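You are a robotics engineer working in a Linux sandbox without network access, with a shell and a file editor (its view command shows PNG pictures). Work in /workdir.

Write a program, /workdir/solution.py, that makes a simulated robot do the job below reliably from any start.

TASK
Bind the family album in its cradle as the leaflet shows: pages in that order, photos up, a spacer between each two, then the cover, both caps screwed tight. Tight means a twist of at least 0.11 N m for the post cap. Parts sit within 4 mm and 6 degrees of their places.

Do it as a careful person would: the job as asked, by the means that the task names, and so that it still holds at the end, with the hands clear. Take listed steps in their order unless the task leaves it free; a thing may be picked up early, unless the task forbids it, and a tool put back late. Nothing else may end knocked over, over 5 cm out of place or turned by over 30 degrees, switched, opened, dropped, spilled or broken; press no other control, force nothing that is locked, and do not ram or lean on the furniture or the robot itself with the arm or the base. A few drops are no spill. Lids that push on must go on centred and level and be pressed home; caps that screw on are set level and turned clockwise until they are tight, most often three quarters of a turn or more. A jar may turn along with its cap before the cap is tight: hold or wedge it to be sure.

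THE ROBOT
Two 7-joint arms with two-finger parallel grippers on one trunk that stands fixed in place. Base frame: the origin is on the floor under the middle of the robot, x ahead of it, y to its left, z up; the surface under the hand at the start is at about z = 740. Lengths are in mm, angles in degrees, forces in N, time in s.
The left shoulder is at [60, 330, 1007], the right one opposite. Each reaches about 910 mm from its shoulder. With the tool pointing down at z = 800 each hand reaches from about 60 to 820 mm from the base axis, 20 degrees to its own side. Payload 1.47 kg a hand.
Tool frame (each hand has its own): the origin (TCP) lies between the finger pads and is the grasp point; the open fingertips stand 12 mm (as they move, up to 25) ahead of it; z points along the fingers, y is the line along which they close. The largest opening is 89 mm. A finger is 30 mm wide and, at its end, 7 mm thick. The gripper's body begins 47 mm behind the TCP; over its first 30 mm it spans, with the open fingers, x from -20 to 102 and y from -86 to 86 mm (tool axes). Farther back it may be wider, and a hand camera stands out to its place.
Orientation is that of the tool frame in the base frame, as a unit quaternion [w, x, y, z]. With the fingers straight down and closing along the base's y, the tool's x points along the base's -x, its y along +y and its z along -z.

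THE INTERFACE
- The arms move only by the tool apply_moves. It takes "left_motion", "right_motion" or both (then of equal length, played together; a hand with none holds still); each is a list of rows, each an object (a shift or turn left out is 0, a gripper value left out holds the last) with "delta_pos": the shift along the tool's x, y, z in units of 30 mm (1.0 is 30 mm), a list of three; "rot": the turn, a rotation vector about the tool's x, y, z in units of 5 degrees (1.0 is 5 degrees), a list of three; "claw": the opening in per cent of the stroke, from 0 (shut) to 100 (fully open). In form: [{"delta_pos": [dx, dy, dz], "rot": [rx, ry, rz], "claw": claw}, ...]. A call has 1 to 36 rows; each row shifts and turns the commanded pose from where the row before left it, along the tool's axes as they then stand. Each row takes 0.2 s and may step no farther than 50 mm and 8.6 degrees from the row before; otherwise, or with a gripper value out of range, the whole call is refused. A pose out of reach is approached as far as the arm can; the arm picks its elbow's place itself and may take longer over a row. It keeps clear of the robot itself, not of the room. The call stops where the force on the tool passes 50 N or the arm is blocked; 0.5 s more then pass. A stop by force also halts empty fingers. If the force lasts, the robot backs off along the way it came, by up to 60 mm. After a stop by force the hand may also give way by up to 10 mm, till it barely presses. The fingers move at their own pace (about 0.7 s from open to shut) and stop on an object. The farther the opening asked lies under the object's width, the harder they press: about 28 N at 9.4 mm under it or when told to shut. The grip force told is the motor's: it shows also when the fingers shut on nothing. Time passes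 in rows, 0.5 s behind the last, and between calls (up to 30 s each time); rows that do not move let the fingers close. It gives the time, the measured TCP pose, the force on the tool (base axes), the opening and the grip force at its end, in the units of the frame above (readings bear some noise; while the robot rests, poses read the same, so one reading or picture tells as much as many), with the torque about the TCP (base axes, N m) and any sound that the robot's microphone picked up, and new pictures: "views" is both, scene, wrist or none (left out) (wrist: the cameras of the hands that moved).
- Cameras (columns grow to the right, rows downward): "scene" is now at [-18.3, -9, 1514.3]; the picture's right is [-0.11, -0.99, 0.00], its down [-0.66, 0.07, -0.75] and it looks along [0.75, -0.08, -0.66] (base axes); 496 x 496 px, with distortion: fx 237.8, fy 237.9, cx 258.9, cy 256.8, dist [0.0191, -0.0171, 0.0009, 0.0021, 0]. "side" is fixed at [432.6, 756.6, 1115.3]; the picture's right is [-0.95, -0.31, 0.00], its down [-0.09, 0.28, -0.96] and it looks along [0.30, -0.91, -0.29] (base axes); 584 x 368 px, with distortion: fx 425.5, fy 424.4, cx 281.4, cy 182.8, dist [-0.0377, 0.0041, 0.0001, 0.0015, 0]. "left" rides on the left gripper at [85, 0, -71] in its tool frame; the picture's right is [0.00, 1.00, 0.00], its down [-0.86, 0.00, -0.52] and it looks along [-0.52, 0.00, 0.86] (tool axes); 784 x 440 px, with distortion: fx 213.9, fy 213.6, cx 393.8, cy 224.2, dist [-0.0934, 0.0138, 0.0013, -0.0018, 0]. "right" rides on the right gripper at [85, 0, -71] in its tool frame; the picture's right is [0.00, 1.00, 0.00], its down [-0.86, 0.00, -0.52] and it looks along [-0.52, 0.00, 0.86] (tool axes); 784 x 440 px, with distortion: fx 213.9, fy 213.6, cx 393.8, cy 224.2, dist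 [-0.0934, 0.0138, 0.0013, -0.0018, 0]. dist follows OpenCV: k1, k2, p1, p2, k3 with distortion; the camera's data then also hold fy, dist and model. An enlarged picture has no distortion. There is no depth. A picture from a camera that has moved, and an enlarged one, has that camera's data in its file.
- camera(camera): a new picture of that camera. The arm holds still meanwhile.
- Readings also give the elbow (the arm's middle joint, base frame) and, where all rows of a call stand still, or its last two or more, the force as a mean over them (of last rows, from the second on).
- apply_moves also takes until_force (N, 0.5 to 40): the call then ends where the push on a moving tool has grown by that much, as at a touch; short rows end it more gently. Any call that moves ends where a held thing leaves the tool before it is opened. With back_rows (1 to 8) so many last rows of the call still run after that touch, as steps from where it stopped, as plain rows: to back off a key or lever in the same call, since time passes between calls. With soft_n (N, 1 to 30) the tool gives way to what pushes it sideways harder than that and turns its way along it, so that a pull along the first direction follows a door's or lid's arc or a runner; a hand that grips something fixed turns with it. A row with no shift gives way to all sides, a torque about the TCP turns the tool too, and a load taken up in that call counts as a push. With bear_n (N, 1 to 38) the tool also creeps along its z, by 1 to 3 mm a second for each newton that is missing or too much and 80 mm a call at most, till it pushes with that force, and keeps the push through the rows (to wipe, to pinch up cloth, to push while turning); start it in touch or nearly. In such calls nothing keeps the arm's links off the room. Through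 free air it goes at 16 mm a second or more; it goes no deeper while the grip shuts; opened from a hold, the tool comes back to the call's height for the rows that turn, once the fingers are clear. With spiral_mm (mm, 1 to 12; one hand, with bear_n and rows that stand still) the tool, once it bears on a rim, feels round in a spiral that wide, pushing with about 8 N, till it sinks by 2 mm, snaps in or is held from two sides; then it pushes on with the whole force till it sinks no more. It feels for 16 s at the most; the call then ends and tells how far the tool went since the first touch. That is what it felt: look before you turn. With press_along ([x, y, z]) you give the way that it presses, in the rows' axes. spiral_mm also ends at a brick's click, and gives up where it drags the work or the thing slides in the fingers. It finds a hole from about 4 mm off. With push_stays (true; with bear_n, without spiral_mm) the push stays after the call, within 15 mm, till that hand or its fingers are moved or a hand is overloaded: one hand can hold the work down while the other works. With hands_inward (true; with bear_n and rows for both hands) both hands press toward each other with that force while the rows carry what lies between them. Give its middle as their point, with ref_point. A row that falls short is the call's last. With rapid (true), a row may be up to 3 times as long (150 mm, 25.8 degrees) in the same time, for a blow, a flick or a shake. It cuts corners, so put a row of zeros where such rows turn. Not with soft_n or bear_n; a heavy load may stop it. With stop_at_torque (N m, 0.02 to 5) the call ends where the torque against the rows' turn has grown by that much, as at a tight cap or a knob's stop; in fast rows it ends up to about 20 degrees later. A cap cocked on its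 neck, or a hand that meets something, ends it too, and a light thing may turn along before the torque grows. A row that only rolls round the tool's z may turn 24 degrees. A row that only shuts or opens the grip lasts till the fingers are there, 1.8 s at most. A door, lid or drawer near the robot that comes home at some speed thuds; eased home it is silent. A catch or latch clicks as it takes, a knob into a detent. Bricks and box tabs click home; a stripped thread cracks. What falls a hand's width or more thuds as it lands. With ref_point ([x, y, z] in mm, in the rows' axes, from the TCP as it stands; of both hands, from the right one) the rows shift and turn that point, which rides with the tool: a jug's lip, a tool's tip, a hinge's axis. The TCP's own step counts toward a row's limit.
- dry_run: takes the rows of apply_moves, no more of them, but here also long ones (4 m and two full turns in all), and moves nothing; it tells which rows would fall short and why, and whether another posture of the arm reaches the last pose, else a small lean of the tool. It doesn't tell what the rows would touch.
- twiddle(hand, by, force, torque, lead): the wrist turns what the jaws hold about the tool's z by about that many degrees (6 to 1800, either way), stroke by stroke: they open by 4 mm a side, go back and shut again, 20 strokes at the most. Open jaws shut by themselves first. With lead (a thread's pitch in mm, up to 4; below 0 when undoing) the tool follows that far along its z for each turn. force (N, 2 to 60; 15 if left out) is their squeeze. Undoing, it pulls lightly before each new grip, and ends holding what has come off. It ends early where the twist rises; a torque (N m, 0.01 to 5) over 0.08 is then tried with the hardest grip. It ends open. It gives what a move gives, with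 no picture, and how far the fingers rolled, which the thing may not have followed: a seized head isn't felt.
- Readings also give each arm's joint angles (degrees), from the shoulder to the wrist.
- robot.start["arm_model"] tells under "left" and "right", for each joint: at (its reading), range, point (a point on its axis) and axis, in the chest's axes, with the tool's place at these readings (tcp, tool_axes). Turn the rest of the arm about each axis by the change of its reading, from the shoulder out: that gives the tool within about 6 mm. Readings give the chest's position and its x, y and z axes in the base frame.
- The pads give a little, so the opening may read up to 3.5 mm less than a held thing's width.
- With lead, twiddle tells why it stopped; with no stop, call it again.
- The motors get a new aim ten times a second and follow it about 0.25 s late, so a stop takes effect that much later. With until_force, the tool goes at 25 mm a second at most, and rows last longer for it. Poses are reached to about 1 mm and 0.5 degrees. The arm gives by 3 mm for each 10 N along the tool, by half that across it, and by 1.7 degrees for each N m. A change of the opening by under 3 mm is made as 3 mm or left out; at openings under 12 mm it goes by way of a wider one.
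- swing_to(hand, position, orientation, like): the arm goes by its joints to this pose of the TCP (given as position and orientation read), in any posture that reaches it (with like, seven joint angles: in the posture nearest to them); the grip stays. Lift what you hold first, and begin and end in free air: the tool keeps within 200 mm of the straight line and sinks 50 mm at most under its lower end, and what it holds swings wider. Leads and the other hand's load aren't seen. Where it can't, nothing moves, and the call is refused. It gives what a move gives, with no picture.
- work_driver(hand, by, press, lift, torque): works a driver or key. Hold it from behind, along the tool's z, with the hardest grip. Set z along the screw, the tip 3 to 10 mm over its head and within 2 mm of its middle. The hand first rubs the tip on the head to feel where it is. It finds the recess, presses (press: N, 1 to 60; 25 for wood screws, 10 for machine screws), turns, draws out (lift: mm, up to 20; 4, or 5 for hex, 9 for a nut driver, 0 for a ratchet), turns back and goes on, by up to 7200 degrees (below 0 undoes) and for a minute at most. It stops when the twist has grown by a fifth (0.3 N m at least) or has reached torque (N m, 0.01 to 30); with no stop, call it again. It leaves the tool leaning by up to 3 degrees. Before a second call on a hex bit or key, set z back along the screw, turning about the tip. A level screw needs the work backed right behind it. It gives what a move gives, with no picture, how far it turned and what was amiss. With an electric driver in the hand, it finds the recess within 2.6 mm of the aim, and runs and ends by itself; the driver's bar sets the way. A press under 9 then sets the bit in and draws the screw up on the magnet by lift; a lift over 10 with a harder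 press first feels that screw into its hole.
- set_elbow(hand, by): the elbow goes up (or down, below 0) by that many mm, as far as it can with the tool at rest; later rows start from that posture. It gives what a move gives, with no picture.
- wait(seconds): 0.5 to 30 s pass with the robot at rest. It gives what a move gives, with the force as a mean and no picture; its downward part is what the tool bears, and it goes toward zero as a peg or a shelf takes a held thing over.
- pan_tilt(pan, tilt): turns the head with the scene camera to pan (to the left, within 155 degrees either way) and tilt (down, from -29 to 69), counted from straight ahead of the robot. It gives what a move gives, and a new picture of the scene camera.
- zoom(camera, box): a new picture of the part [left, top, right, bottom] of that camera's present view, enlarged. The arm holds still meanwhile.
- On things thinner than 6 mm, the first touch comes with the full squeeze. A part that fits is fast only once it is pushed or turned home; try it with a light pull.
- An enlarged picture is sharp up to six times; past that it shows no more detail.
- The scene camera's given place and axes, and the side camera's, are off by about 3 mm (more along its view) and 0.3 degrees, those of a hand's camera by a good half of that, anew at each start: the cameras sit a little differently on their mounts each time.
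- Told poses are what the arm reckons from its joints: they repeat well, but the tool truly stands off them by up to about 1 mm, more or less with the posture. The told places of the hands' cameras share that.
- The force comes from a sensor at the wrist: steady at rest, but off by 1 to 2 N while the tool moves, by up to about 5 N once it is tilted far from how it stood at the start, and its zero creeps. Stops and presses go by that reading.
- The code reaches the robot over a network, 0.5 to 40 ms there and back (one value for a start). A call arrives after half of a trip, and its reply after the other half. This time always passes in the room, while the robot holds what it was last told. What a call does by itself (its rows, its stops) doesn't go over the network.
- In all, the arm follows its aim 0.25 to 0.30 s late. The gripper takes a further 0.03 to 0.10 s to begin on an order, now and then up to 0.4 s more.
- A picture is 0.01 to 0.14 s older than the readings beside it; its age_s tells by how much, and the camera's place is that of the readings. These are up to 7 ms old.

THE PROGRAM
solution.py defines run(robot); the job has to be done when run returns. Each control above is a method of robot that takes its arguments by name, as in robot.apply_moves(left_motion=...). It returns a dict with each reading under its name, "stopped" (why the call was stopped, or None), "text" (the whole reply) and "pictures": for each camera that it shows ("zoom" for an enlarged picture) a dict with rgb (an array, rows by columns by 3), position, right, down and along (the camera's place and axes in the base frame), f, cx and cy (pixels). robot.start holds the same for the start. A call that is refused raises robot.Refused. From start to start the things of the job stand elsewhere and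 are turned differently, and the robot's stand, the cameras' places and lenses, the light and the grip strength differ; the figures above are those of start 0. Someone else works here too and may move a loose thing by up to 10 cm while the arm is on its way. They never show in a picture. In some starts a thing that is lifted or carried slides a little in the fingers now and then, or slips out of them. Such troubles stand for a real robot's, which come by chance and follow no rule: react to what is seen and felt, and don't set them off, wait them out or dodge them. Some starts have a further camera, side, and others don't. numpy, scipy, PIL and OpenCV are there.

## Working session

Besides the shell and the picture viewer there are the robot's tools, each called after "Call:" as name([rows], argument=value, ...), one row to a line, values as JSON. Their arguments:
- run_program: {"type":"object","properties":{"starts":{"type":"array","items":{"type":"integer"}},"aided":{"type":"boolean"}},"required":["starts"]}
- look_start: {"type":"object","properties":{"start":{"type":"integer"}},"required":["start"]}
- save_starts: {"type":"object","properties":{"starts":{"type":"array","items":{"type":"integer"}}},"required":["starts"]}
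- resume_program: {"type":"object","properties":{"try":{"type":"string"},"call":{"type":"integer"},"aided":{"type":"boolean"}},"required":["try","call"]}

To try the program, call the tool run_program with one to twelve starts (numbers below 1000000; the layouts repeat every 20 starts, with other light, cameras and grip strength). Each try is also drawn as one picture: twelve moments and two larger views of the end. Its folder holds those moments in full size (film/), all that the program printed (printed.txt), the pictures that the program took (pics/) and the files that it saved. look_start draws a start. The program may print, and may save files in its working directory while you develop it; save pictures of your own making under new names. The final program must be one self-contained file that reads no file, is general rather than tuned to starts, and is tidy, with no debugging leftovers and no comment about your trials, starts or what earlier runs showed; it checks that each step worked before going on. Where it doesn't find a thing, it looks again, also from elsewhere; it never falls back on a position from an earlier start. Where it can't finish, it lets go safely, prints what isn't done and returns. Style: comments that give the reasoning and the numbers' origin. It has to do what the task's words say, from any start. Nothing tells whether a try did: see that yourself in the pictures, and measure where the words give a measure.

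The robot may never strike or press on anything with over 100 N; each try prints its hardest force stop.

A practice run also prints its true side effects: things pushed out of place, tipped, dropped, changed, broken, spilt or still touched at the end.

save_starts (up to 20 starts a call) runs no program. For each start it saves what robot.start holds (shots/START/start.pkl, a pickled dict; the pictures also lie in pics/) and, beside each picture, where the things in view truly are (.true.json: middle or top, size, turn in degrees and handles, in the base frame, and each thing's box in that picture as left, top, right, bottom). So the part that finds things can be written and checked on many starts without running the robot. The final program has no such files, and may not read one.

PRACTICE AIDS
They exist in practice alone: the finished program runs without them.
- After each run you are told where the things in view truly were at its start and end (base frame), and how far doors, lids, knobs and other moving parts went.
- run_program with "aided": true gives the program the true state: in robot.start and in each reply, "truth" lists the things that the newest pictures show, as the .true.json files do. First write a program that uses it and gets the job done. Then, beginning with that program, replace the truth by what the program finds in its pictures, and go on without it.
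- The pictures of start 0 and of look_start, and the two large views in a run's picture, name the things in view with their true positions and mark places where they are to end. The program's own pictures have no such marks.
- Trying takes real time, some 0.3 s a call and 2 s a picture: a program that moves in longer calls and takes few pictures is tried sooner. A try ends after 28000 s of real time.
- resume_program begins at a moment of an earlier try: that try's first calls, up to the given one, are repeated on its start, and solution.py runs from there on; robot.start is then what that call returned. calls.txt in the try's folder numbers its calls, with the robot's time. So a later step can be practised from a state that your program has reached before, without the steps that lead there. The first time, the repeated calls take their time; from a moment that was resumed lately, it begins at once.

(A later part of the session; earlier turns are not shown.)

```bash
cd /workdir && cat src/c_see.py src/d_things.py
```

```text
# ---------------------------------------------------------------- outlines in pictures

class Outline:
    """Points on the rim of a flat face (z = 0), their outward directions, and the
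    thickness of what lies under the face.  `shade` weighs brightness against colour:
    it is low for things whose glints and lit walls would draw false rims."""

    def __init__(self, *parts, thickness=0.0, shade=1.0):
        self.rim, self.out = (np.vstack(column) for column in zip(*parts))
        self.thickness, self.shade = thickness, shade

    def silhouette(self, view, pose):
        """Where a wall faces the camera, its foot stands out instead of the rim."""
        eye = pose.inverse() @ view.pose.p
        facing = ((eye - self.rim) * self.out).sum(1) > 0
        return self.rim - self.thickness * np.outer(facing == (eye[2] > 0), Z)


def edge(start, end, count):
    """A straight rim with the inside on its left."""
    start, end = np.array([*start, 0.0]), np.array([*end, 0.0])
    share = (np.arange(count)[:, None] + 0.5) / count
    return start + share * (end - start), np.tile(np.cross(unit(end - start), Z), (count, 1))


def box(x, y, counts):
    corners = [(-x, -y), (x, -y), (x, y), (-x, y), (-x, -y)]
    return [edge(corners[i], corners[i + 1], counts[i % 2]) for i in range(4)]


def ring(x, y, radius, count):
    """A round rim; a radius below zero makes it a hole's."""
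    out = np.array([level(a) for a in np.arange(count) * 360 / count])
    return np.array([x, y, 0]) + radius * out, out


def spread(most, step):
    count = np.ceil(most / step)
    return np.arange(-count, count + 1) * step


def scan(view, outline, pose, reach, step, turns=(0,), tint=None, plane=np.eye(3), count=1, apart=20):
    """Try an outline at all shifts and turns within a plane.  Gives the best (score, pose)
    pairs; the score, 0 to 1, is the contrast across the rim where the inside has the tint."""
    scale = view.scale(pose.p)
    image = cv2.GaussianBlur(view.tones, (0, 0), max(0.6, 0.3 * step * scale))
    likeness = np.ones(image.shape[:2]) if tint is None else tint(image)
    image = np.dstack([image, likeness]).astype(np.float32)
    lens = np.array([[view.f[0], 0, view.centre[0]], [0, view.f[1], view.centre[1]], [0, 0, 1]])
    half = np.ceil(np.ones(2) * reach / step).astype(int)
    first = -step * plane[:, :2] @ half
    weights = np.array([[outline.shade ** 2, 1.0, 1, 0]])

    def seen(point):
        """The picture at this point of the outline, for every shift."""
        grid = np.column_stack([step * plane[:, :2], point + first - view.pose.p])
        return cv2.warpPerspective(image, lens @ view.pose.R.T @ grid, tuple(2 * half + 1),
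                                   flags=cv2.INTER_LINEAR | cv2.WARP_INVERSE_MAP,
                                   borderMode=cv2.BORDER_REPLICATE)

    scores = np.zeros((len(turns), *(2 * half[::-1] + 1)), np.float32)
    for score, angle in zip(scores, turns):
        turned = pose.turned(plane[:, 2], angle)
        rim, out = turned @ outline.silhouette(view, turned), outline.out @ turned.R.T
        across = unit(np.cross(rim - view.pose.p, np.cross(turned.R[:, 2], out)))
        across *= np.sign((across * out).sum(1, keepdims=True)) * max(step, 1.5 / scale)
        for inner, outer in zip(rim - across, rim + across):
            inside = seen(inner)
            contrast = cv2.transform((inside - seen(outer)) ** 2, weights)
            score += inside[..., 3] * contrast / (contrast + 0.04) / len(rim)
    best, found = scores.max(0), []
    rows, columns = np.indices(best.shape)
    for _ in range(count):
        row, column = np.unravel_index(np.argmax(best), best.shape)
        turned = pose.turned(plane[:, 2], turns[np.argmax(scores[:, row, column])])
        found.append((float(best[row, column]),
                      turned.shifted(first + step * plane[:, :2] @ [column, row])))
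        best[np.hypot(rows - row, columns - column) * step < apart] = 0
    return found


def refine(view, outline, pose, slack, band, tint=None):
    """Pull an outline onto the edges that lie within `band` mm of it.  `slack` tells how
    far it may go along and about its own axes (mm, degrees; 0 fixes).  Gives the pose
    and the share of the rim that has an edge."""
    image = cv2.GaussianBlur(view.tones, (0, 0), 0.8)
    scale = view.scale(pose.p)
    slack, amount = np.array(slack, float), np.zeros(6)

    def placed(amount):
        x = amount * slack
        return pose @ Pose(x[:3], Rotation.from_rotvec(x[3:], degrees=True).as_matrix())

    for window in np.geomspace(max(band * scale, 2), 1.5, 8):
        now = placed(amount)
        rim = outline.silhouette(view, now)
        pixels = view.project(now @ rim)
        along, out = (view.project(now @ (rim + 0.1 * way)) - pixels
                      for way in (np.cross(Z, outline.out), outline.out))
        normal = unit(along[:, ::-1] * [1, -1])
        normal *= np.sign((normal * out).sum(1, keepdims=True))
        offsets = np.arange(-2 * window - 3, 2 * window + 3, 0.25)
        line = (pixels[:, None] + offsets[:, None] * normal[:, None]).astype(np.float32)
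        profile = cv2.remap(image, line, None, cv2.INTER_CUBIC, borderMode=cv2.BORDER_REPLICATE)
        slope = np.linalg.norm((profile[:, 12:-8] - profile[:, 8:-12]) * [outline.shade, 1, 1], axis=2)
        offsets = offsets[10:-10]
        peak = (slope >= np.roll(slope, 1, 1)) & (slope >= np.roll(slope, -1, 1))
        peak[:, [0, -1]] = False
        # Faint edges count little; so do far ones, and those with another colour inside.
        merit = peak * slope / (slope + 0.03) * np.exp(-0.5 * (offsets / window) ** 2)
        likeness = 1 if tint is None else 0.2 + 0.8 * tint(profile[:, :-20])
        best = np.argmax(merit * likeness, axis=1)
        miss, weight = offsets[best], (merit * likeness).max(1) ** 2
        moves = np.column_stack([
            ((view.project(placed(amount + 1e-3 * e) @ rim) - pixels) * normal).sum(1) / 1e-3
            for e in np.eye(6)])
        amount += np.linalg.solve(moves.T @ (weight[:, None] * moves) + np.eye(6),
                                  moves.T @ (weight * miss) - amount)
    return placed(amount), float((merit.max(1) > 0.3).mean())


# ---------------------------------------------------------------- the things

# Heights: the table's is given; the others are measured up from it on the parts.
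TABLE = 740.0
BACK_TOP = TABLE + 48
POST_TIP = TABLE + 75
SHOULDER = POST_TIP - 7      # the 5 mm thread ends on the 6 mm shaft
RACK_TOP = TABLE + 190
RAIL_TOP = TABLE + 15
TRAY_FLOOR = TABLE + 5
PAGE, COVER, SPACER, CAP_HEIGHT = 2.0, 3.0, 3.0, 11.0   # thicknesses
SPACER_WIDTH, CAP_WIDTH = 22.0, 20.0
PAIR = np.array([[-40.0, 0, 0], [40, 0, 0]])            # posts, and holes, about their middle

# A sheet's frame: origin in the middle of the photo side, x from the holes to the free
# end, z out of the photos.  Its holes' frame has x along them, like the posts' frame.
SHEET_CORNERS = np.array([[x, y, 0.0] for x in (-90, 90) for y in (-65, 65)])
SHEET_HOLES = Pose([-78, 0, 0], axes(Y, Z))


def sheet_end(depth, count):
    """The free end of a sheet, with so much of both sides."""
    return Outline(edge((90 - depth, -65), (90, -65), count), edge((90, -65), (90, 65), 12),
                   edge((90, 65), (90 - depth, 65), count), thickness=PAGE, shade=0.6)


def holes(count):
    return [ring(x, 0, -4, count) for x in PAIR[:, 0]]


SHEET = Outline(*box(90, 65, (14, 10)), thickness=PAGE)
HOLES = Outline(*holes(16), thickness=PAGE)
BOUND_END = Outline(*holes(16), edge((65, -30), (65, 12), 6), edge((65, 12), (-65, 12), 12),
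                    edge((-65, 12), (-65, -30), 6), thickness=PAGE)
STRIP = Outline(*box(65, 11, (8, 3)), thickness=SPACER)
HOLED_STRIP = Outline(*box(65, 11, (16, 8)), *holes(16), thickness=SPACER)
CAP = Outline(ring(0, 0, CAP_WIDTH / 2, 32), thickness=CAP_HEIGHT - 1)
TRAY = Outline(*box(100, 100, (8, 8)), thickness=15)
LEAFLET = Outline(*box(210, 148.5, (8, 6)))   # an A3 board
ENDPAPER = Outline(*box(60.5, 75.6, (8, 10)))   # on the album's back; its middle is 88.4 from the posts


def tinted(colour, brightness, ratios):
    """How like a colour each pixel is, given how far brightness and ratios may stray."""
    spread = np.array([brightness, ratios, ratios])
    return lambda image: 1 / (1 + (((image - colour) / spread) ** 2).sum(-1) ** 2)


WHITE = tinted((5.5, 0.02, 0.08), 0.8, 0.17)
GREY = tinted((4.7, 0.11, 0.1), 0.55, 0.18)
WOOD = tinted((5.3, 0.17, 0.33), 0.6, 0.22)
BRASS = tinted((4.9, 0.3, 0.95), 2.0, 0.42)


def colour_at(view, points):
    pixels = view.project(points).astype(np.float32)[None]
    return np.median(cv2.remap(view.tones, pixels, None, cv2.INTER_LINEAR)[0], axis=0)


def sheet_colour(view, pose):
    """The colour of the margin at the free end, which no photo covers."""
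    return colour_at(view, pose @ [[86, y, 0] for y in range(-56, 57, 8)])


def brass_only(view, point, size):
    """The view with small brass things white and all else black.  Brass is yellower
    than any page, or else glints; both count from the surroundings' median colour."""
    around = tones(cv2.medianBlur(view.rgb, min(2 * int(size * view.scale(point) / 2) + 1, 201)))
    lead = view.tones - around
    yellow = lead[..., 2] / np.maximum(0.9 - around[..., 2], 0.3)
    glint = lead[..., 0] / np.clip(5.5 - around[..., 0], 0.25, 0.7)
    share = np.clip((np.maximum(yellow, 0) + np.maximum(glint, 0) - 0.2) / 0.6, 0, 1)
    bare = copy.copy(view)
    bare.tones = share[..., None] * np.float32([0.5, 0, 0])
    return bare


def post_outline(view, spine, posts, lowest):
    """The posts' silhouette, drawn in the plane of their tips: each slice of a post is
    a disc there, shifted toward the camera's foot."""
    eye = spine.inverse() @ view.pose.p
    slices = [(0, 1.7), (0.9, 2.65)] + [(d, 2.65 if d < 7 else 3) for d in np.arange(2, lowest, 0.5)]
    parts = []
    for post in posts:
        toward = unit((eye - post) * [1, 1, 0])
        discs = [((eye + (post - depth * Z - eye) * eye[2] / (eye[2] + depth)) * [1, 1, 0],
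                  radius * eye[2] / (eye[2] + depth)) for depth, radius in slices]
        centres, radii = (np.array(column) for column in zip(*discs))
        out = np.array([turn(Z, a) @ -toward for a in np.linspace(-80, 80, 11)])
        outermost = np.argmax(out @ centres.T + radii, axis=1)
        parts.append((centres[outermost] + radii[outermost, None] * out, out))
        for side in (np.cross(Z, toward), np.cross(toward, Z)):
            down = np.linspace(2, len(slices) - 1, 4).astype(int)
            parts.append((centres[down] + radii[down, None] * side, np.tile(side, (4, 1))))
    return Outline(*parts)


def standing(x, y, lean=3):
    """A sheet in the rack, holes down, facing the robot and leaning back."""
    return Pose([x, y, RACK_TOP - 90], turn(Y, lean) @ axes(Z, -X))


def read_leaflet(view, pose):
    """The colours of the pages in the order of the steps, then the cover's.

    The steps fill a grid of panels, 101.5 by 86 mm; 2, 4, 6 and 8 each show a page.
    Its bare margin beside the holes runs from (-70, 85) to (-79, 64) in panel 2."""
    margin = np.linspace([-70, 85, 0], [-79, 64, 0], 9)
    margin = np.vstack([margin + dx * X for dx in (-2, 0, 2)])
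    pages = [margin + [203 * column, -86 * row, 0] for row in (0, 1) for column in (0, 1)]
    cover = np.linspace([125, -85, 0], [175, -85, 0], 9)   # in the last panel, from above
    return [colour_at(view, pose @ points) for points in pages + [cover]]


def find_posts(view, guess, reach, stack_top, posts=PAIR):
    """The posts' frame (at their tips, x from the near to the far one), or None.
    A single post tells neither the turn nor the depth."""
    view, visible = brass_only(view, guess.p, 18), min(POST_TIP - stack_top, 12)
    both = len(posts) - 1
    for reach, step, turns in ((reach, 1.2, both * reach / 3), (2, 0.5, both * 1.5)):
        score, guess = scan(view, post_outline(view, guess, posts, visible), guess, reach, step,
                            spread(turns, step), lambda image: 2 * image[..., 0])[0]
    pose, share = refine(view, post_outline(view, guess, posts, visible), guess,
                         (2, 2, 2 * both, 0, 0, 2 * both), 0.8)
    DBG(score, share, pose)
    return pose if score > 0.4 and share > 0.6 else None


def locate(view, outline, guess, reach, turns, step, slack, tint=None, plane=np.eye(3), least=0.5):
    """The pose of a thing within `reach` mm and `turns` degrees of a guess, or None."""
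    size = np.linalg.norm(outline.rim, axis=1).max()
    score, pose = scan(view, outline, guess, reach, step, spread(turns, np.degrees(step / size)),
                       tint, plane)[0]
    pose, share = refine(view, outline, pose, slack, 1.5 * step, tint)
    DBG(_sys._getframe(1).f_code.co_name, score, share, pose, 'moved', guess.inverse() @ pose)
    return pose if score > least and share > 0.6 else None
```

```bash
cd /workdir && cat src/e_job.py src/dev.py
```

```text
# ---------------------------------------------------------------- holds

LAY_TILT = 9   # free end up, so that the lower finger (12.5 thick) clears the stack

# The left hand holds a sheet by its near edge, on the bare part beside the small photo.
# Its tip lies deep enough for the sheet to balance on that finger and on its bound end.
SIDE_GRIP = Pose([45, -31, 0], turn(Z, -12) @ axes(-X, Y)).backed(TIP)
HANDOVER = Pose([513, -20, TABLE + 295], axes(Z, Y))   # upright between the arms, over all else
CARRY_HEIGHT = RACK_TOP + 15


def top_grip(slant):
    """The right hand's hold on a sheet's free end: 20 mm deep, beside the photos."""
    return Pose([70 + slant ** 2 / 125, -25, 0], turn(Z, -slant) @ axes(Y, -X)).backed(TIP)


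def lowest(tool, grip):
    return (tool @ grip.inverse() @ SHEET_CORNERS)[:, 2].min()


def plan_draw(hand, sheet):
    """How to draw a sheet: the hold, and the tool's poses at the grip, out of the slot
    and over the rack.  Where the arm is too short to lift it straight up, the hold
    slants, the sheet is tipped forward, and it turns in its plane as it rises."""
    plans = []
    for tip, slant in itertools.product((0, 1.5, 3), (0, 12, -12, 25, -25)):
        grip = top_grip(slant)
        tipped = sheet.turned(sheet.R[:, 1], -tip, sheet @ [-90, 0, 0])
        up, across, normal = tipped.R.T
        hold = tipped @ grip
        free = hold.shifted(34 * up)   # the slots are 26 deep
        for swing, shift in itertools.product((0, 30, -30, 60, -60, 80, -80), (0, 50, -50, 100, -100)):
            out = free.turned(normal, -swing).shifted(shift * across)
            out = out.shifted((CARRY_HEIGHT - lowest(out, grip)) / up[2] * up)
            path = [free.toward(out, share) for share in np.linspace(0, 1, 7)]
            if (abs(slant + swing) > 95 or out.p[2] < RACK_TOP + 70
                    or min(lowest(pose, grip) for pose in path) < TABLE + 41):
                continue
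            strain = max(hand.stretch(pose) for pose in path + [hold]) - EASY_STRETCH + 8
            cost = 3 * max(strain, 0) + 3 * tip + abs(slant) / 3 + abs(swing) / 8 + abs(shift) / 25
            plans.append((cost, grip, hold, free, out))
    return min(plans, key=lambda plan: plan[0])[1:]


def eye_at(point, R):
    """The tool pose that puts its camera at a point."""
    return Pose(point - R @ LENS, R)


def overhead(hand, point, height):
    """The tool pose from which its camera looks straight down on a point."""
    return eye_at(point + height * Z, downward(hand.azimuth(point), 31))


def pinch(point, camera_heading, lean, ahead=0):
    """Fingers down with their lowest corner at the point's height, and the middle of
    their 32 mm wide ends `ahead` of it."""
    middle = point + ahead * level(camera_heading) + 15 * np.sin(np.radians(lean)) * Z
    return Pose(middle, downward(camera_heading, lean)).backed(TIP)


def upright(pose, z):
    return Pose([*pose.p[:2], z], turn(Z, heading(pose.R[:, 0])))


class Sheet:
    def __init__(self, name, colour, thickness):
        self.name, self.thickness = name, thickness
        self.tint = tinted(colour, 0.7, 0.22)
        self.near_tint = tinted(colour, 1.0, 0.3)   # a hand's camera has a cast of its own
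        self.pose = None                            # in the rack


# ---------------------------------------------------------------- the job

class Job:
    def __init__(self, robot):
        self.cell = Cell(robot)
        self.left, self.right = self.cell.left, self.cell.right
        self.sheets = []          # those still in the rack
        self.spine = None         # the posts' frame
        self.stack_top = BACK_TOP
        self.tray = None          # where its middle was last seen

    # ------------------------------------------------------------ finding

    def park(self, hand):
        """Out to the side, where the arm is in the way of neither the other nor the head."""
        rest = Pose([330, -480 * hand.side, TABLE + 360], downward(0))
        if hand.aim.gap(rest)[0] > 5:
            hand.rise(TABLE + 320)
            hand.swing(rest)

    def overviews(self):
        """Pictures of the whole table, each from another place."""
        table = [[400, -520, TABLE], [400, 540, TABLE], [1100, -400, TABLE + 270], [1100, 400, TABLE + 270]]
        self.park(self.left)
        self.park(self.right)
        for aside in (0, 200):
            self.cell.turn_head(np.array([650, aside, TABLE + 60]))
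            yield self.cell.look("scene", table, aside)
        for hand in (self.right, self.left):
            hand.swing(Pose([400, -150 * hand.side, TABLE + 400], downward(0, 55)))
            yield self.cell.look(hand.name, table, 0)
            self.park(hand)

    def seek(self, what, finder):
        for view in self.overviews():
            found = finder(view)
            if found is not None:
                return found
        raise Trouble(f"{what} cannot be seen")

    def see_leaflet(self, view):
        guess = Pose([900, 0, TABLE + 131], turn(Y, 30) @ axes(-Y, -X))   # it leans back by 30 degrees
        score, pose = scan(view, LEAFLET, guess, 320, 8, spread(36, 3), WHITE)[0]
        view = self.cell.look(view.camera, pose @ LEAFLET.rim, 30)
        pose, share = refine(view, LEAFLET, pose, (8, 8, 8, 2, 1, 3), 10)
        DBG(score, share)
        return read_leaflet(view, pose) if score > 0.65 and share > 0.6 else None

    def see_endpaper(self, view):
        return locate(view, ENDPAPER, Pose([620, 0, BACK_TOP]), 320, 30, 4, (5, 5, 0, 0, 0, 4), WHITE, least=0.65)

    def see_rack(self, view):
        """The clearest sheet gives the rack's line; each one is then sought along it."""
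        outline = sheet_end(28, 4)
        score, first = max((scan(view, outline, standing(580, -280), 280, 4, spread(40, 4), sheet.tint)[0]
                            for sheet in self.sheets), key=lambda found: found[0])
        line = turn(Z, heading(first.R[:, 1]) - 90)
        view = self.cell.look(view.camera, [first @ [90, 0, 0] + x * line[:, 0] for x in (-130, 130)], 90)
        found = [scan(view, outline, first, (200, 14), 2, spread(4, 2), sheet.tint, line)[0]
                 for sheet in self.sheets]
        DBG(score, [round(f[0], 2) for f in found])
        if found[0][0] < 0.45:
            return None
        for sheet, (score, pose) in zip(self.sheets, found):
            sheet.pose = pose if score > 0.45 else None
        return True

    def calibrate(self, hand, paper):
        """A hand's camera sits up to 4 mm off its told place.  Seen at three rolls of
        the wrist, the endpaper seems to circle by that error; its height gives the rest."""
        def pose(lean, roll=0):
            return Pose(paper.p, downward(hand.azimuth(paper.p), lean) @ turn(Z, roll)).backed(65)

        lean = hand.least_lean(pose)
        hand.move(pose(lean).at_height(TABLE + 280).shifted([-80, 0, 0]), width=STROKE)
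        rows, seen = [[0, 0, 10, 0, 0, 0]], [[10 * BACK_TOP]]
        for roll in (0, 75, -75):
            hand.move(pose(lean, roll))
            view = self.cell.look(hand.name, paper @ ENDPAPER.rim, 20)
            found = locate(view, ENDPAPER, paper, 21, 2, 3, (5, 5, 5, 0, 0, 3), WHITE, least=0.4)
            if found is None:
                raise Trouble("the album has moved")
            rows.append(np.hstack([np.eye(3), -hand.pose.R]))
            seen.append(found.p)
        solution, misfit = np.linalg.lstsq(np.vstack(rows), np.concatenate(seen), rcond=None)[:2]
        DBG(solution, np.vstack(rows) @ solution - np.concatenate(seen))
        if misfit[0] > 4:
            raise Trouble("the album has moved")
        hand.mount_error += solution[3:]
        hand.move(pose(lean))
        self.park(hand)
        return upright(Pose(solution[:3], found.R), BACK_TOP)

    def get_ready(self):
        colours = self.seek("the leaflet", self.see_leaflet)
        self.sheets = [Sheet(f"page {i + 1}", colour, PAGE) for i, colour in enumerate(colours[:4])]
        self.sheets.append(Sheet("the cover", colours[4], COVER))
        paper = self.seek("the album's back", self.see_endpaper)
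        for hand in (self.left, self.right):
            paper = self.calibrate(hand, paper)
        self.home = self.spine = paper @ Pose([0, 88.4, POST_TIP - BACK_TOP])

    # ------------------------------------------------------------ sheets

    def draw_sheet(self, sheet):
        """Take a sheet out of the rack with the right hand; gives the hold."""
        hand = self.right
        if sheet.pose is None:
            self.seek(sheet.name, self.see_rack)
        grip, hold, _, _ = plan_draw(hand, sheet.pose)
        # From 35 mm before the sheet the camera sees its face, and so its lean.
        lookout = (sheet.pose @ grip).shifted(75 * Z + 35 * sheet.pose.R[:, 2]).turned(sheet.pose.R[:, 1], -15)
        self.park(self.left)
        self.park(hand)
        hand.swing(lookout.shifted([-50, 0, 50]))
        hand.move(lookout, width=18)
        view = self.cell.look("right", sheet.pose @ SHEET_CORNERS, 35)
        guess, sheet.pose = sheet.pose, None
        score, guess = scan(view, sheet_end(60, 5), guess, 20, 1.5, spread(4, 1), sheet.near_tint)[0]
        pose, share = refine(view, sheet_end(130, 12), guess, (1.5, 4, 6, 3, 4, 0), 3)
        DBG(score, share, pose @ [90, 0, 0], np.degrees(np.arcsin(pose.R[2, 2])))
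        if score < 0.42 or share < 0.6:
            raise Trouble(f"{sheet.name} is not where it was seen")
        pose = pose.shifted((RACK_TOP - (pose @ [90, 0, 0])[2]) * Z - sheet.thickness / 2 * pose.R[:, 2])
        grip, hold, free, out = plan_draw(hand, pose)
        # The sheets lean back, so the gap behind may be the narrower: keep 2 mm forward.
        astride = Pose((pose @ grip).p + 2 * pose.R[:, 2], hold.R)
        hand.move(astride.shifted(32 * pose.R[:, 0]), speed=100)
        if hand.move(astride, until_force=5):
            raise Trouble(f"the fingers met something beside {sheet.name}")
        hand.move(hold, speed=30, width=8)
        hand.grip(0)
        self.check_hold(hand, sheet.thickness, sheet.name)
        hand.move(free, speed=50)
        hand.move(out, speed=100, spin=30)
        path = [out.toward(HANDOVER @ grip, share) for share in np.linspace(0.1, 1, 10)]
        hand.move(*[pose.shifted((CARRY_HEIGHT - lowest(pose, grip)) * Z) for pose in path])
        self.check_hold(hand, sheet.thickness, sheet.name)
        return grip

    def check_hold(self, hand, width, name):
        # The pads give, so the opening may read less than a thick thing's width.
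        if not max(width / 2, width - 4) < hand.width < width + 2:
            raise Lost(f"{name} is not in the {hand.name} hand")

    def pass_sheet(self, sheet, grip):
        """From the right hand to the left; gives the holes' frame in the left hand."""
        left, right = self.left, self.right
        pose = right.pose @ grip.inverse()
        self.park(left)
        left.swing((pose @ SIDE_GRIP).backed(75).shifted(180 * Y))
        view = self.cell.look("left", pose @ SHEET_CORNERS, 40)
        pose = locate(view, SHEET, pose, 36, 20, 3, (5, 5, 1, 0, 0, 4), sheet.near_tint, pose.R, 0.4)
        if pose is None:
            raise Trouble(f"{sheet.name} cannot be seen in the right hand")
        take = pose.backed(sheet.thickness / 2) @ SIDE_GRIP
        left.move(take.backed(75), width=30)
        left.move(take, speed=80)
        left.grip(0)
        self.check_hold(left, sheet.thickness, sheet.name)
        held = left.pose.inverse() @ pose @ SHEET_HOLES
        right.grip(30)
        right.move(right.aim.backed(40), right.aim.backed(40).shifted([-40, -170, -30]))
        return held

    def lay_sheet(self, sheet, held):
        left, right = self.left, self.right

        def holes_at(z, aside=0):
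            """The tool pose with the sheet's underside this high at the holes."""
            place = self.spine.at_height(z + sheet.thickness) @ Pose([0, aside, 0], turn(X, -LAY_TILT))
            return place @ held.inverse()

        def see_holes():
            guess = left.pose @ held
            for reach, turns in ((8, 4), (45, 20)):   # the wider search is for a sheet that has slid
                view = self.cell.look("right", guess @ PAIR, reach + 22)
                found = locate(view, BOUND_END, guess, reach, turns, 1.5, (3, 3, 3, 0, 0, 3),
                               sheet.near_tint, guess.R, 0.3)
                if found is not None:
                    found, share = refine(view, HOLES, found, (1, 1, 2, 0, 0, 1), 1)
                    DBG(share, guess.inverse() @ found)
                    if share > 0.7:
                        return left.pose.inverse() @ found
            raise Trouble(f"the holes of {sheet.name} cannot be seen")

        beside = holes_at(POST_TIP + 25, -32)
        left.move(beside.at_height(TABLE + 270))
        left.move(beside)
        lookout = overhead(right, self.spine @ [0, -5, 0], 210)
        right.move(lookout.shifted(60 * Z), lookout, width=STROKE)
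        self.see_posts("right", 15)
        left.move(holes_at(POST_TIP + 16), speed=80)
        held = see_holes()
        for _ in range(4):
            left.move(holes_at(POST_TIP + 10), holes_at(POST_TIP + 4), speed=60)
            held = see_holes()
            off = (left.pose @ held @ PAIR - self.spine @ PAIR)[:, :2]
            DBG(off.ravel())
            if np.abs(off).max() < 0.9:
                break
        else:
            raise Trouble(f"{sheet.name} does not stay over the posts")
        left.move(holes_at(max(self.stack_top + 3.5, BACK_TOP + 9)), speed=15)
        tag('down'); self.cell.look("right", self.spine @ PAIR, 20)
        left.grip(sheet.thickness + 3.5)
        tag('open'); self.cell.look("right", self.spine @ PAIR, 20)
        # Slide out under the free end: drawn back, the finger would let the sheet tip off a post.
        bound = left.pose @ held
        out = left.aim.shifted(-76 * bound.R[:, 1]).turned(bound.R[:, 0], 2, bound.p)
        left.move(out, speed=100)
        left.move(out.backed(70), out.backed(70).shifted([0, 60, 120]))
        view = self.cell.look("right", self.spine @ PAIR, 40)
        self.stack_top += sheet.thickness
        spine = find_posts(view, self.spine.at_height(POST_TIP), 8, self.stack_top)
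        lying = locate(view, BOUND_END, self.spine.at_height(self.stack_top), 6, 3, 1, (2, 2, 0, 0, 0, 2), sheet.near_tint)
        right.rise(TABLE + 300)

    def add_sheet(self):
        sheet = self.sheets[0]
        held = self.pass_sheet(sheet, self.draw_sheet(sheet))
        self.lay_sheet(sheet, held)
        self.top = self.sheets.pop(0)

    def square_up(self):
        """The finger drags the loose album a little with each sheet: push it home again."""
        hand = self.right
        self.park(self.left)
        for _ in range(4):
            guess = self.spine.at_height(self.stack_top) @ SHEET_HOLES.inverse()
            hand.rise(TABLE + 200)
            hand.move(overhead(hand, guess.p, 210), width=STROKE)
            view = self.cell.look("right", guess @ SHEET_CORNERS, 20)
            cover = locate(view, SHEET, guess, 15, 4, 2, (3, 3, 0, 0, 0, 3), self.top.near_tint, least=0.35)
            if cover is None:
                raise Trouble("the album cannot be seen")
            self.spine = (cover @ SHEET_HOLES).at_height(POST_TIP)
            creep = (self.home.inverse() @ self.spine.p)[1]
            DBG(self.home.inverse() @ self.spine)
            if creep > -1.2:
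                return

            def behind(y):
                """The fingers' sides at the free end of a sheet that lies at y."""
                return pinch((self.home @ [0, y - 168 - 16, 0]) + (BACK_TOP + 1 - POST_TIP) * Z,
                             heading(self.home.R[:, 1]), 0)

            hand.move(behind(creep - 8).shifted(35 * Z), width=70)
            if hand.move(behind(creep - 8), until_force=4):
                raise Trouble("the fingers met something beside the album")
            hand.move(behind(0.5), speed=10, until_force=3)
            hand.move(behind(-8), behind(-8).shifted(40 * Z), speed=80)
        raise Trouble("the album does not go home in its cradle")

    # ------------------------------------------------------------ spacers and caps

    def lookouts(self):
        """Spots over which to look for a small part: the tray, then all round the album."""
        if self.tray is not None:
            yield self.tray
        for view in itertools.islice(self.overviews(), 2):
            score, tray = scan(view, TRAY, Pose([620, 200, RAIL_TOP]), 320, 5, spread(45, 3), WOOD)[0]
            DBG(score, tray)
            if score > 0.4:
                self.tray = tray.p
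                yield self.tray
        for x, y in ((-130, 0), (-130, 200), (50, 250), (0, 0)):
            yield (self.spine.at_height(RAIL_TOP)).p + [x, y, 0]

    def find_part(self, name, outline, top, turns, tint):
        """A loose spacer or cap, and the picture that shows it."""
        hand = self.left
        self.park(self.right)
        for spot in self.lookouts():
            lookout = overhead(hand, spot, 260)
            if hand.aim.R[2, 2] > -0.6:
                self.park(hand)
            hand.rise(lookout.p[2])
            hand.move(lookout, width=STROKE)
            view = self.cell.look("left", spot, 170)
            for score, pose in scan(view, outline, Pose(spot).at_height(top), 170, 2.5, turns, tint, count=3):
                pose, share = refine(view, outline, pose, (3, 3, 0, 0, 0, 3 * (len(turns) > 1)), 4, tint)
                DBG(score, share, pose)
                if score > 0.5 and share > 0.75 and np.abs(self.spine.inverse() @ pose.p - [0, 0, -50]).max() > 60:
                    return pose, view
        raise Trouble(f"{name} cannot be found")

    def pick(self, name, grasp, width):
        hand = self.left
        hand.move(grasp.shifted(14 * Z), speed=80)
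        if hand.move(grasp, until_force=4):
            raise Trouble(f"the fingers met something beside {name}")
        hand.grip(0)
        self.check_hold(hand, width, name)
        at_grip = hand.pose
        hand.move(hand.aim.shifted(25 * Z), speed=60)
        hand.rise(POST_TIP + 60)
        self.check_hold(hand, width, name)
        return at_grip.inverse()

    def see_posts(self, camera, reach, posts=PAIR):
        view = self.cell.look(camera, self.spine @ posts, reach + 8)
        spine = find_posts(view, self.spine.at_height(POST_TIP), reach, self.stack_top, posts)
        if spine is None:
            raise Trouble("the posts cannot be seen")
        self.spine = spine

    def add_spacer(self):
        hand = self.left
        strip, _ = self.find_part("a spacer", STRIP, RAIL_TOP + SPACER, spread(90, 2.5), GREY)
        along = (heading(strip.R[:, 0]) + 90) % 180 - 90
        strip = Pose(strip.p, turn(Z, along))

        def grasp(lean):
            return pinch(strip.p - (SPACER + 7.5) * Z, heading(strip.R[:, 0]), lean)

        lean = hand.least_lean(grasp, lambda lean: pinch(self.spine.p + 15 * Z, heading(self.spine.R[:, 0]), lean))
        hand.move(grasp(lean).shifted([-20, 0, 45]), width=36)
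        view = self.cell.look("left", strip @ STRIP.rim, 20)
        strip = locate(view, HOLED_STRIP, strip, 12, 4, 1.5, (3, 3, 2, 0, 0, 3), GREY)
        if strip is None:
            raise Trouble("the spacer has moved")
        strip = strip.at_height(RAIL_TOP + SPACER)
        held = self.pick("the spacer", grasp(lean), SPACER_WIDTH) @ strip

        def strip_at(z, x=0, y=0):
            return self.spine.at_height(z + SPACER) @ Pose([x, y, 0]) @ held.inverse()

        def see_strip(reach):
            guess = hand.pose @ held
            view = self.cell.look("left", guess @ STRIP.rim, 12)
            found = locate(view, HOLED_STRIP, guess, (reach, 2), 0, 1, (3, 1, 3, 0, 4, 1), GREY, guess.R, 0.35)
            if found is None:
                raise Trouble("the spacer cannot be seen in the hand")
            return hand.pose.inverse() @ found

        hand.move(strip_at(POST_TIP + 30, -60, 24))
        self.check_hold(hand, SPACER_WIDTH, "the spacer")
        self.see_posts("left", 12)
        held = see_strip(10)
        for _ in range(4):
            hand.move(strip_at(POST_TIP + 12), strip_at(POST_TIP + 5), speed=80)
            held = see_strip(5)
            off = (hand.pose @ held @ PAIR - self.spine @ PAIR)[:, :2]
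            DBG(off.ravel())
            if np.abs(off).max() < 0.9:
                break
        goal = strip_at(self.stack_top + 9)
        touched = hand.move(goal, speed=15, until_force=3)
        DBG(touched, hand.pose.p - goal.p)
        hand.grip(SPACER_WIDTH + 5)
        hand.move(hand.aim.shifted(30 * Z), speed=80)
        self.stack_top += SPACER
        hand.move(strip_at(POST_TIP + 30, -60, 10), width=60)
        view = self.cell.look("left", self.spine @ STRIP.rim, 12)
        spine = find_posts(view, self.spine.at_height(POST_TIP), 8, self.stack_top)
        lying = locate(view, STRIP, self.spine.at_height(self.stack_top), 6, 3, 1, (2, 2, 2, 0, 0, 2), GREY)

    def add_cap(self, index):
        hand = self.left
        bare = PAIR[:index + 1]   # the far post is capped first
        post = self.spine @ PAIR[index]
        facing = hand.azimuth(post)
        cap, view = self.find_part("a cap", CAP, TRAY_FLOOR + CAP_HEIGHT, (0,), BRASS)
        tray = locate(view, TRAY, Pose(self.tray), 60, 45, 4, (4, 4, 0, 0, 0, 3), WOOD, least=0.35)
        along = 0 if tray is None else heading(tray.R[:, 0])

        def grasp(lean):
            return pinch(cap.p - (CAP_HEIGHT - 3) * Z, along, lean, 8)

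        lean = hand.least_lean(grasp, *[lambda lean, way=way: pinch(post, facing + way, lean, 8) for way in (-45, 45)])
        hand.move(grasp(lean).shifted([-10, 0, 40]), width=34)
        cap = locate(self.cell.look("left", cap.p, 30), CAP, cap, 14, 0, 1, (2, 2, 0, 0, 0, 0), BRASS)
        if cap is None:
            raise Trouble("the cap has moved")
        held = self.pick("the cap", grasp(lean), CAP_WIDTH) @ Pose(cap.p, turn(Z, along))
        held.p[1] = 0

        def cap_at(z, x=0, y=0):
            return Pose(self.spine @ PAIR[index], turn(Z, facing)).at_height(z + CAP_HEIGHT) @ Pose([x, y, 0]) @ held.inverse()

        hand.move(cap_at(POST_TIP + 25, -50, 0))
        self.check_hold(hand, CAP_WIDTH, "the cap")
        self.see_posts("left", 8, PAIR[index:index + 1])
        guess = hand.pose @ held
        found = locate(self.cell.look("left", guess.p, 20), CAP, guess, (6, 1), 0, 0.7, (2, 1, 1, 0, 0, 0), BRASS, guess.R, 0.3)
        if found is None:
            raise Trouble("the cap cannot be seen in the hand")
        held = hand.pose.inverse() @ found
        hand.move(cap_at(POST_TIP + 12), cap_at(POST_TIP + 3), speed=60)
        tag('over'); self.cell.look("left", self.spine @ PAIR[index], 25)
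        touched = hand.move(cap_at(POST_TIP - 7), speed=10, until_force=2)
        cap = hand.pose @ held
        DBG(touched, cap.p - CAP_HEIGHT * Z, self.spine @ PAIR[index])
        tag('set'); self.cell.look("left", self.spine @ PAIR[index], 25)
        self.tighten(cap.p, facing, lean)
        hand.move(hand.aim.shifted(40 * Z), speed=80)
        tag('tight'); self.cell.look("left", self.spine @ PAIR[index], 25)

    def tighten(self, axis, facing, lean):
        hand = self.left
        axis = Pose(axis).at_height(self.stack_top + 3.5).p

        def stroke(start, end):
            return [pinch(axis, facing + way, lean, 8) for way in np.linspace(start, end, int(abs(end - start) / 8) + 2)]

        half = 60 if max(hand.stretch(pose) for pose in stroke(60, -60)) < EASY_STRETCH + 5 else 45
        way = 0
        for count in range(30):
            hand.grip(CAP_WIDTH + 8)
            hand.move(*stroke(way, half), spin=43)
            hand.grip(0)
            self.check_hold(hand, CAP_WIDTH, "the cap")
            rest = hand.read("ft_torque")[2]
            tight = hand.move(*stroke(half, -half)[1:], spin=43, stop_at_torque=0.16)
            way = (heading(hand.aim.R[:, 0]) - facing + 180) % 360 - 180
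            DBG(count, tight, way, hand.read("ft_torque")[2] - rest)
            if tight:
                break
        else:
            raise Trouble("the cap does not get tight")
        hand.grip(CAP_WIDTH + 8)


def run(robot):
    job = Job(robot)
    job.get_ready()
    for i in range(5):
        if 0 < i < 4:
            job.add_spacer()
        job.add_sheet()
    job.square_up()
    job.add_cap(1)
    job.add_cap(0)
    job.square_up()
    job.park(job.left)
    job.park(job.right)

# ---- development hooks
import pickle as _pk, sys as _sys
np.set_printoptions(precision=2,suppress=True,linewidth=170)
_N=[0]; _look=Cell.look; _call=Cell.call
def _look2(self,camera,points,margin):
    v=_look(self,camera,points,margin); _N[0]+=1
    tag='%03d_%s'%(_N[0],globals().get('TAG') or _sys._getframe(1).f_code.co_name); globals()['TAG']=None
    cv2.imwrite(tag+'.jpg',v.rgb[:,:,::-1],[1,95])
    _pk.dump(dict(pic=self.state['pictures']['zoom'],points=np.array(points),pose=(v.pose.p,v.pose.R),camera=camera,state={k:x for k,x in self.state.items() if k not in('pictures','arm_model','text')}),open(tag+'.pkl','wb'))
    v.tag=tag
    return v
Cell.look=_look2
_LOG=open('log.txt','w'); _C=[0]
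def _call2(self,control,**a):
    _C[0]+=1
    r=_call(self,control,**a)
    h=a.get('hand') or ('left' if 'left_motion' in a else 'right' if 'right_motion' in a else None)
    if h:
        s=self.state; f=_sys._getframe(1); names=[]
        while f and len(names)<3:
            if f.f_code.co_name not in('move','grip'): names.append('%s:%d'%(f.f_code.co_name,f.f_lineno))
            f=f.f_back
        _LOG.write('%d t%.0f %s %s p%s q%s F%s T%s w%.1f g%.0f %s %s %s\n'%(_C[0],s['time'],h[0],names[0]+'<'+names[1],s[h+'_position'],[round(x) for x in s[h+'_joint angles']],s[h+'_ft_force'],s[h+'_ft_torque'],s[h+'_width'],s[h+'_grasp_force'],('like%s'%[round(x) for x in a['like']]) if 'like' in a else '',r['stopped'] or '',{k:v for k,v in r.items() if 'sound' in k or 'hear' in k} or '')); _LOG.flush()
    return r
Cell.call=_call2
def tag(t): globals()['TAG']=t
def DBG(*a):
    f=_sys._getframe(1)
    _LOG.write('   #%d %s: %s\n'%(_N[0],f.f_code.co_name,' '.join('%.2f'%x if isinstance(x,(float,np.floating)) else ('p%s r%s'%(x.p,Rotation.from_matrix(x.R).as_rotvec(degrees=True).round(1)) if isinstance(x,Pose) else str(x)) for x in a))); _LOG.flush()
```

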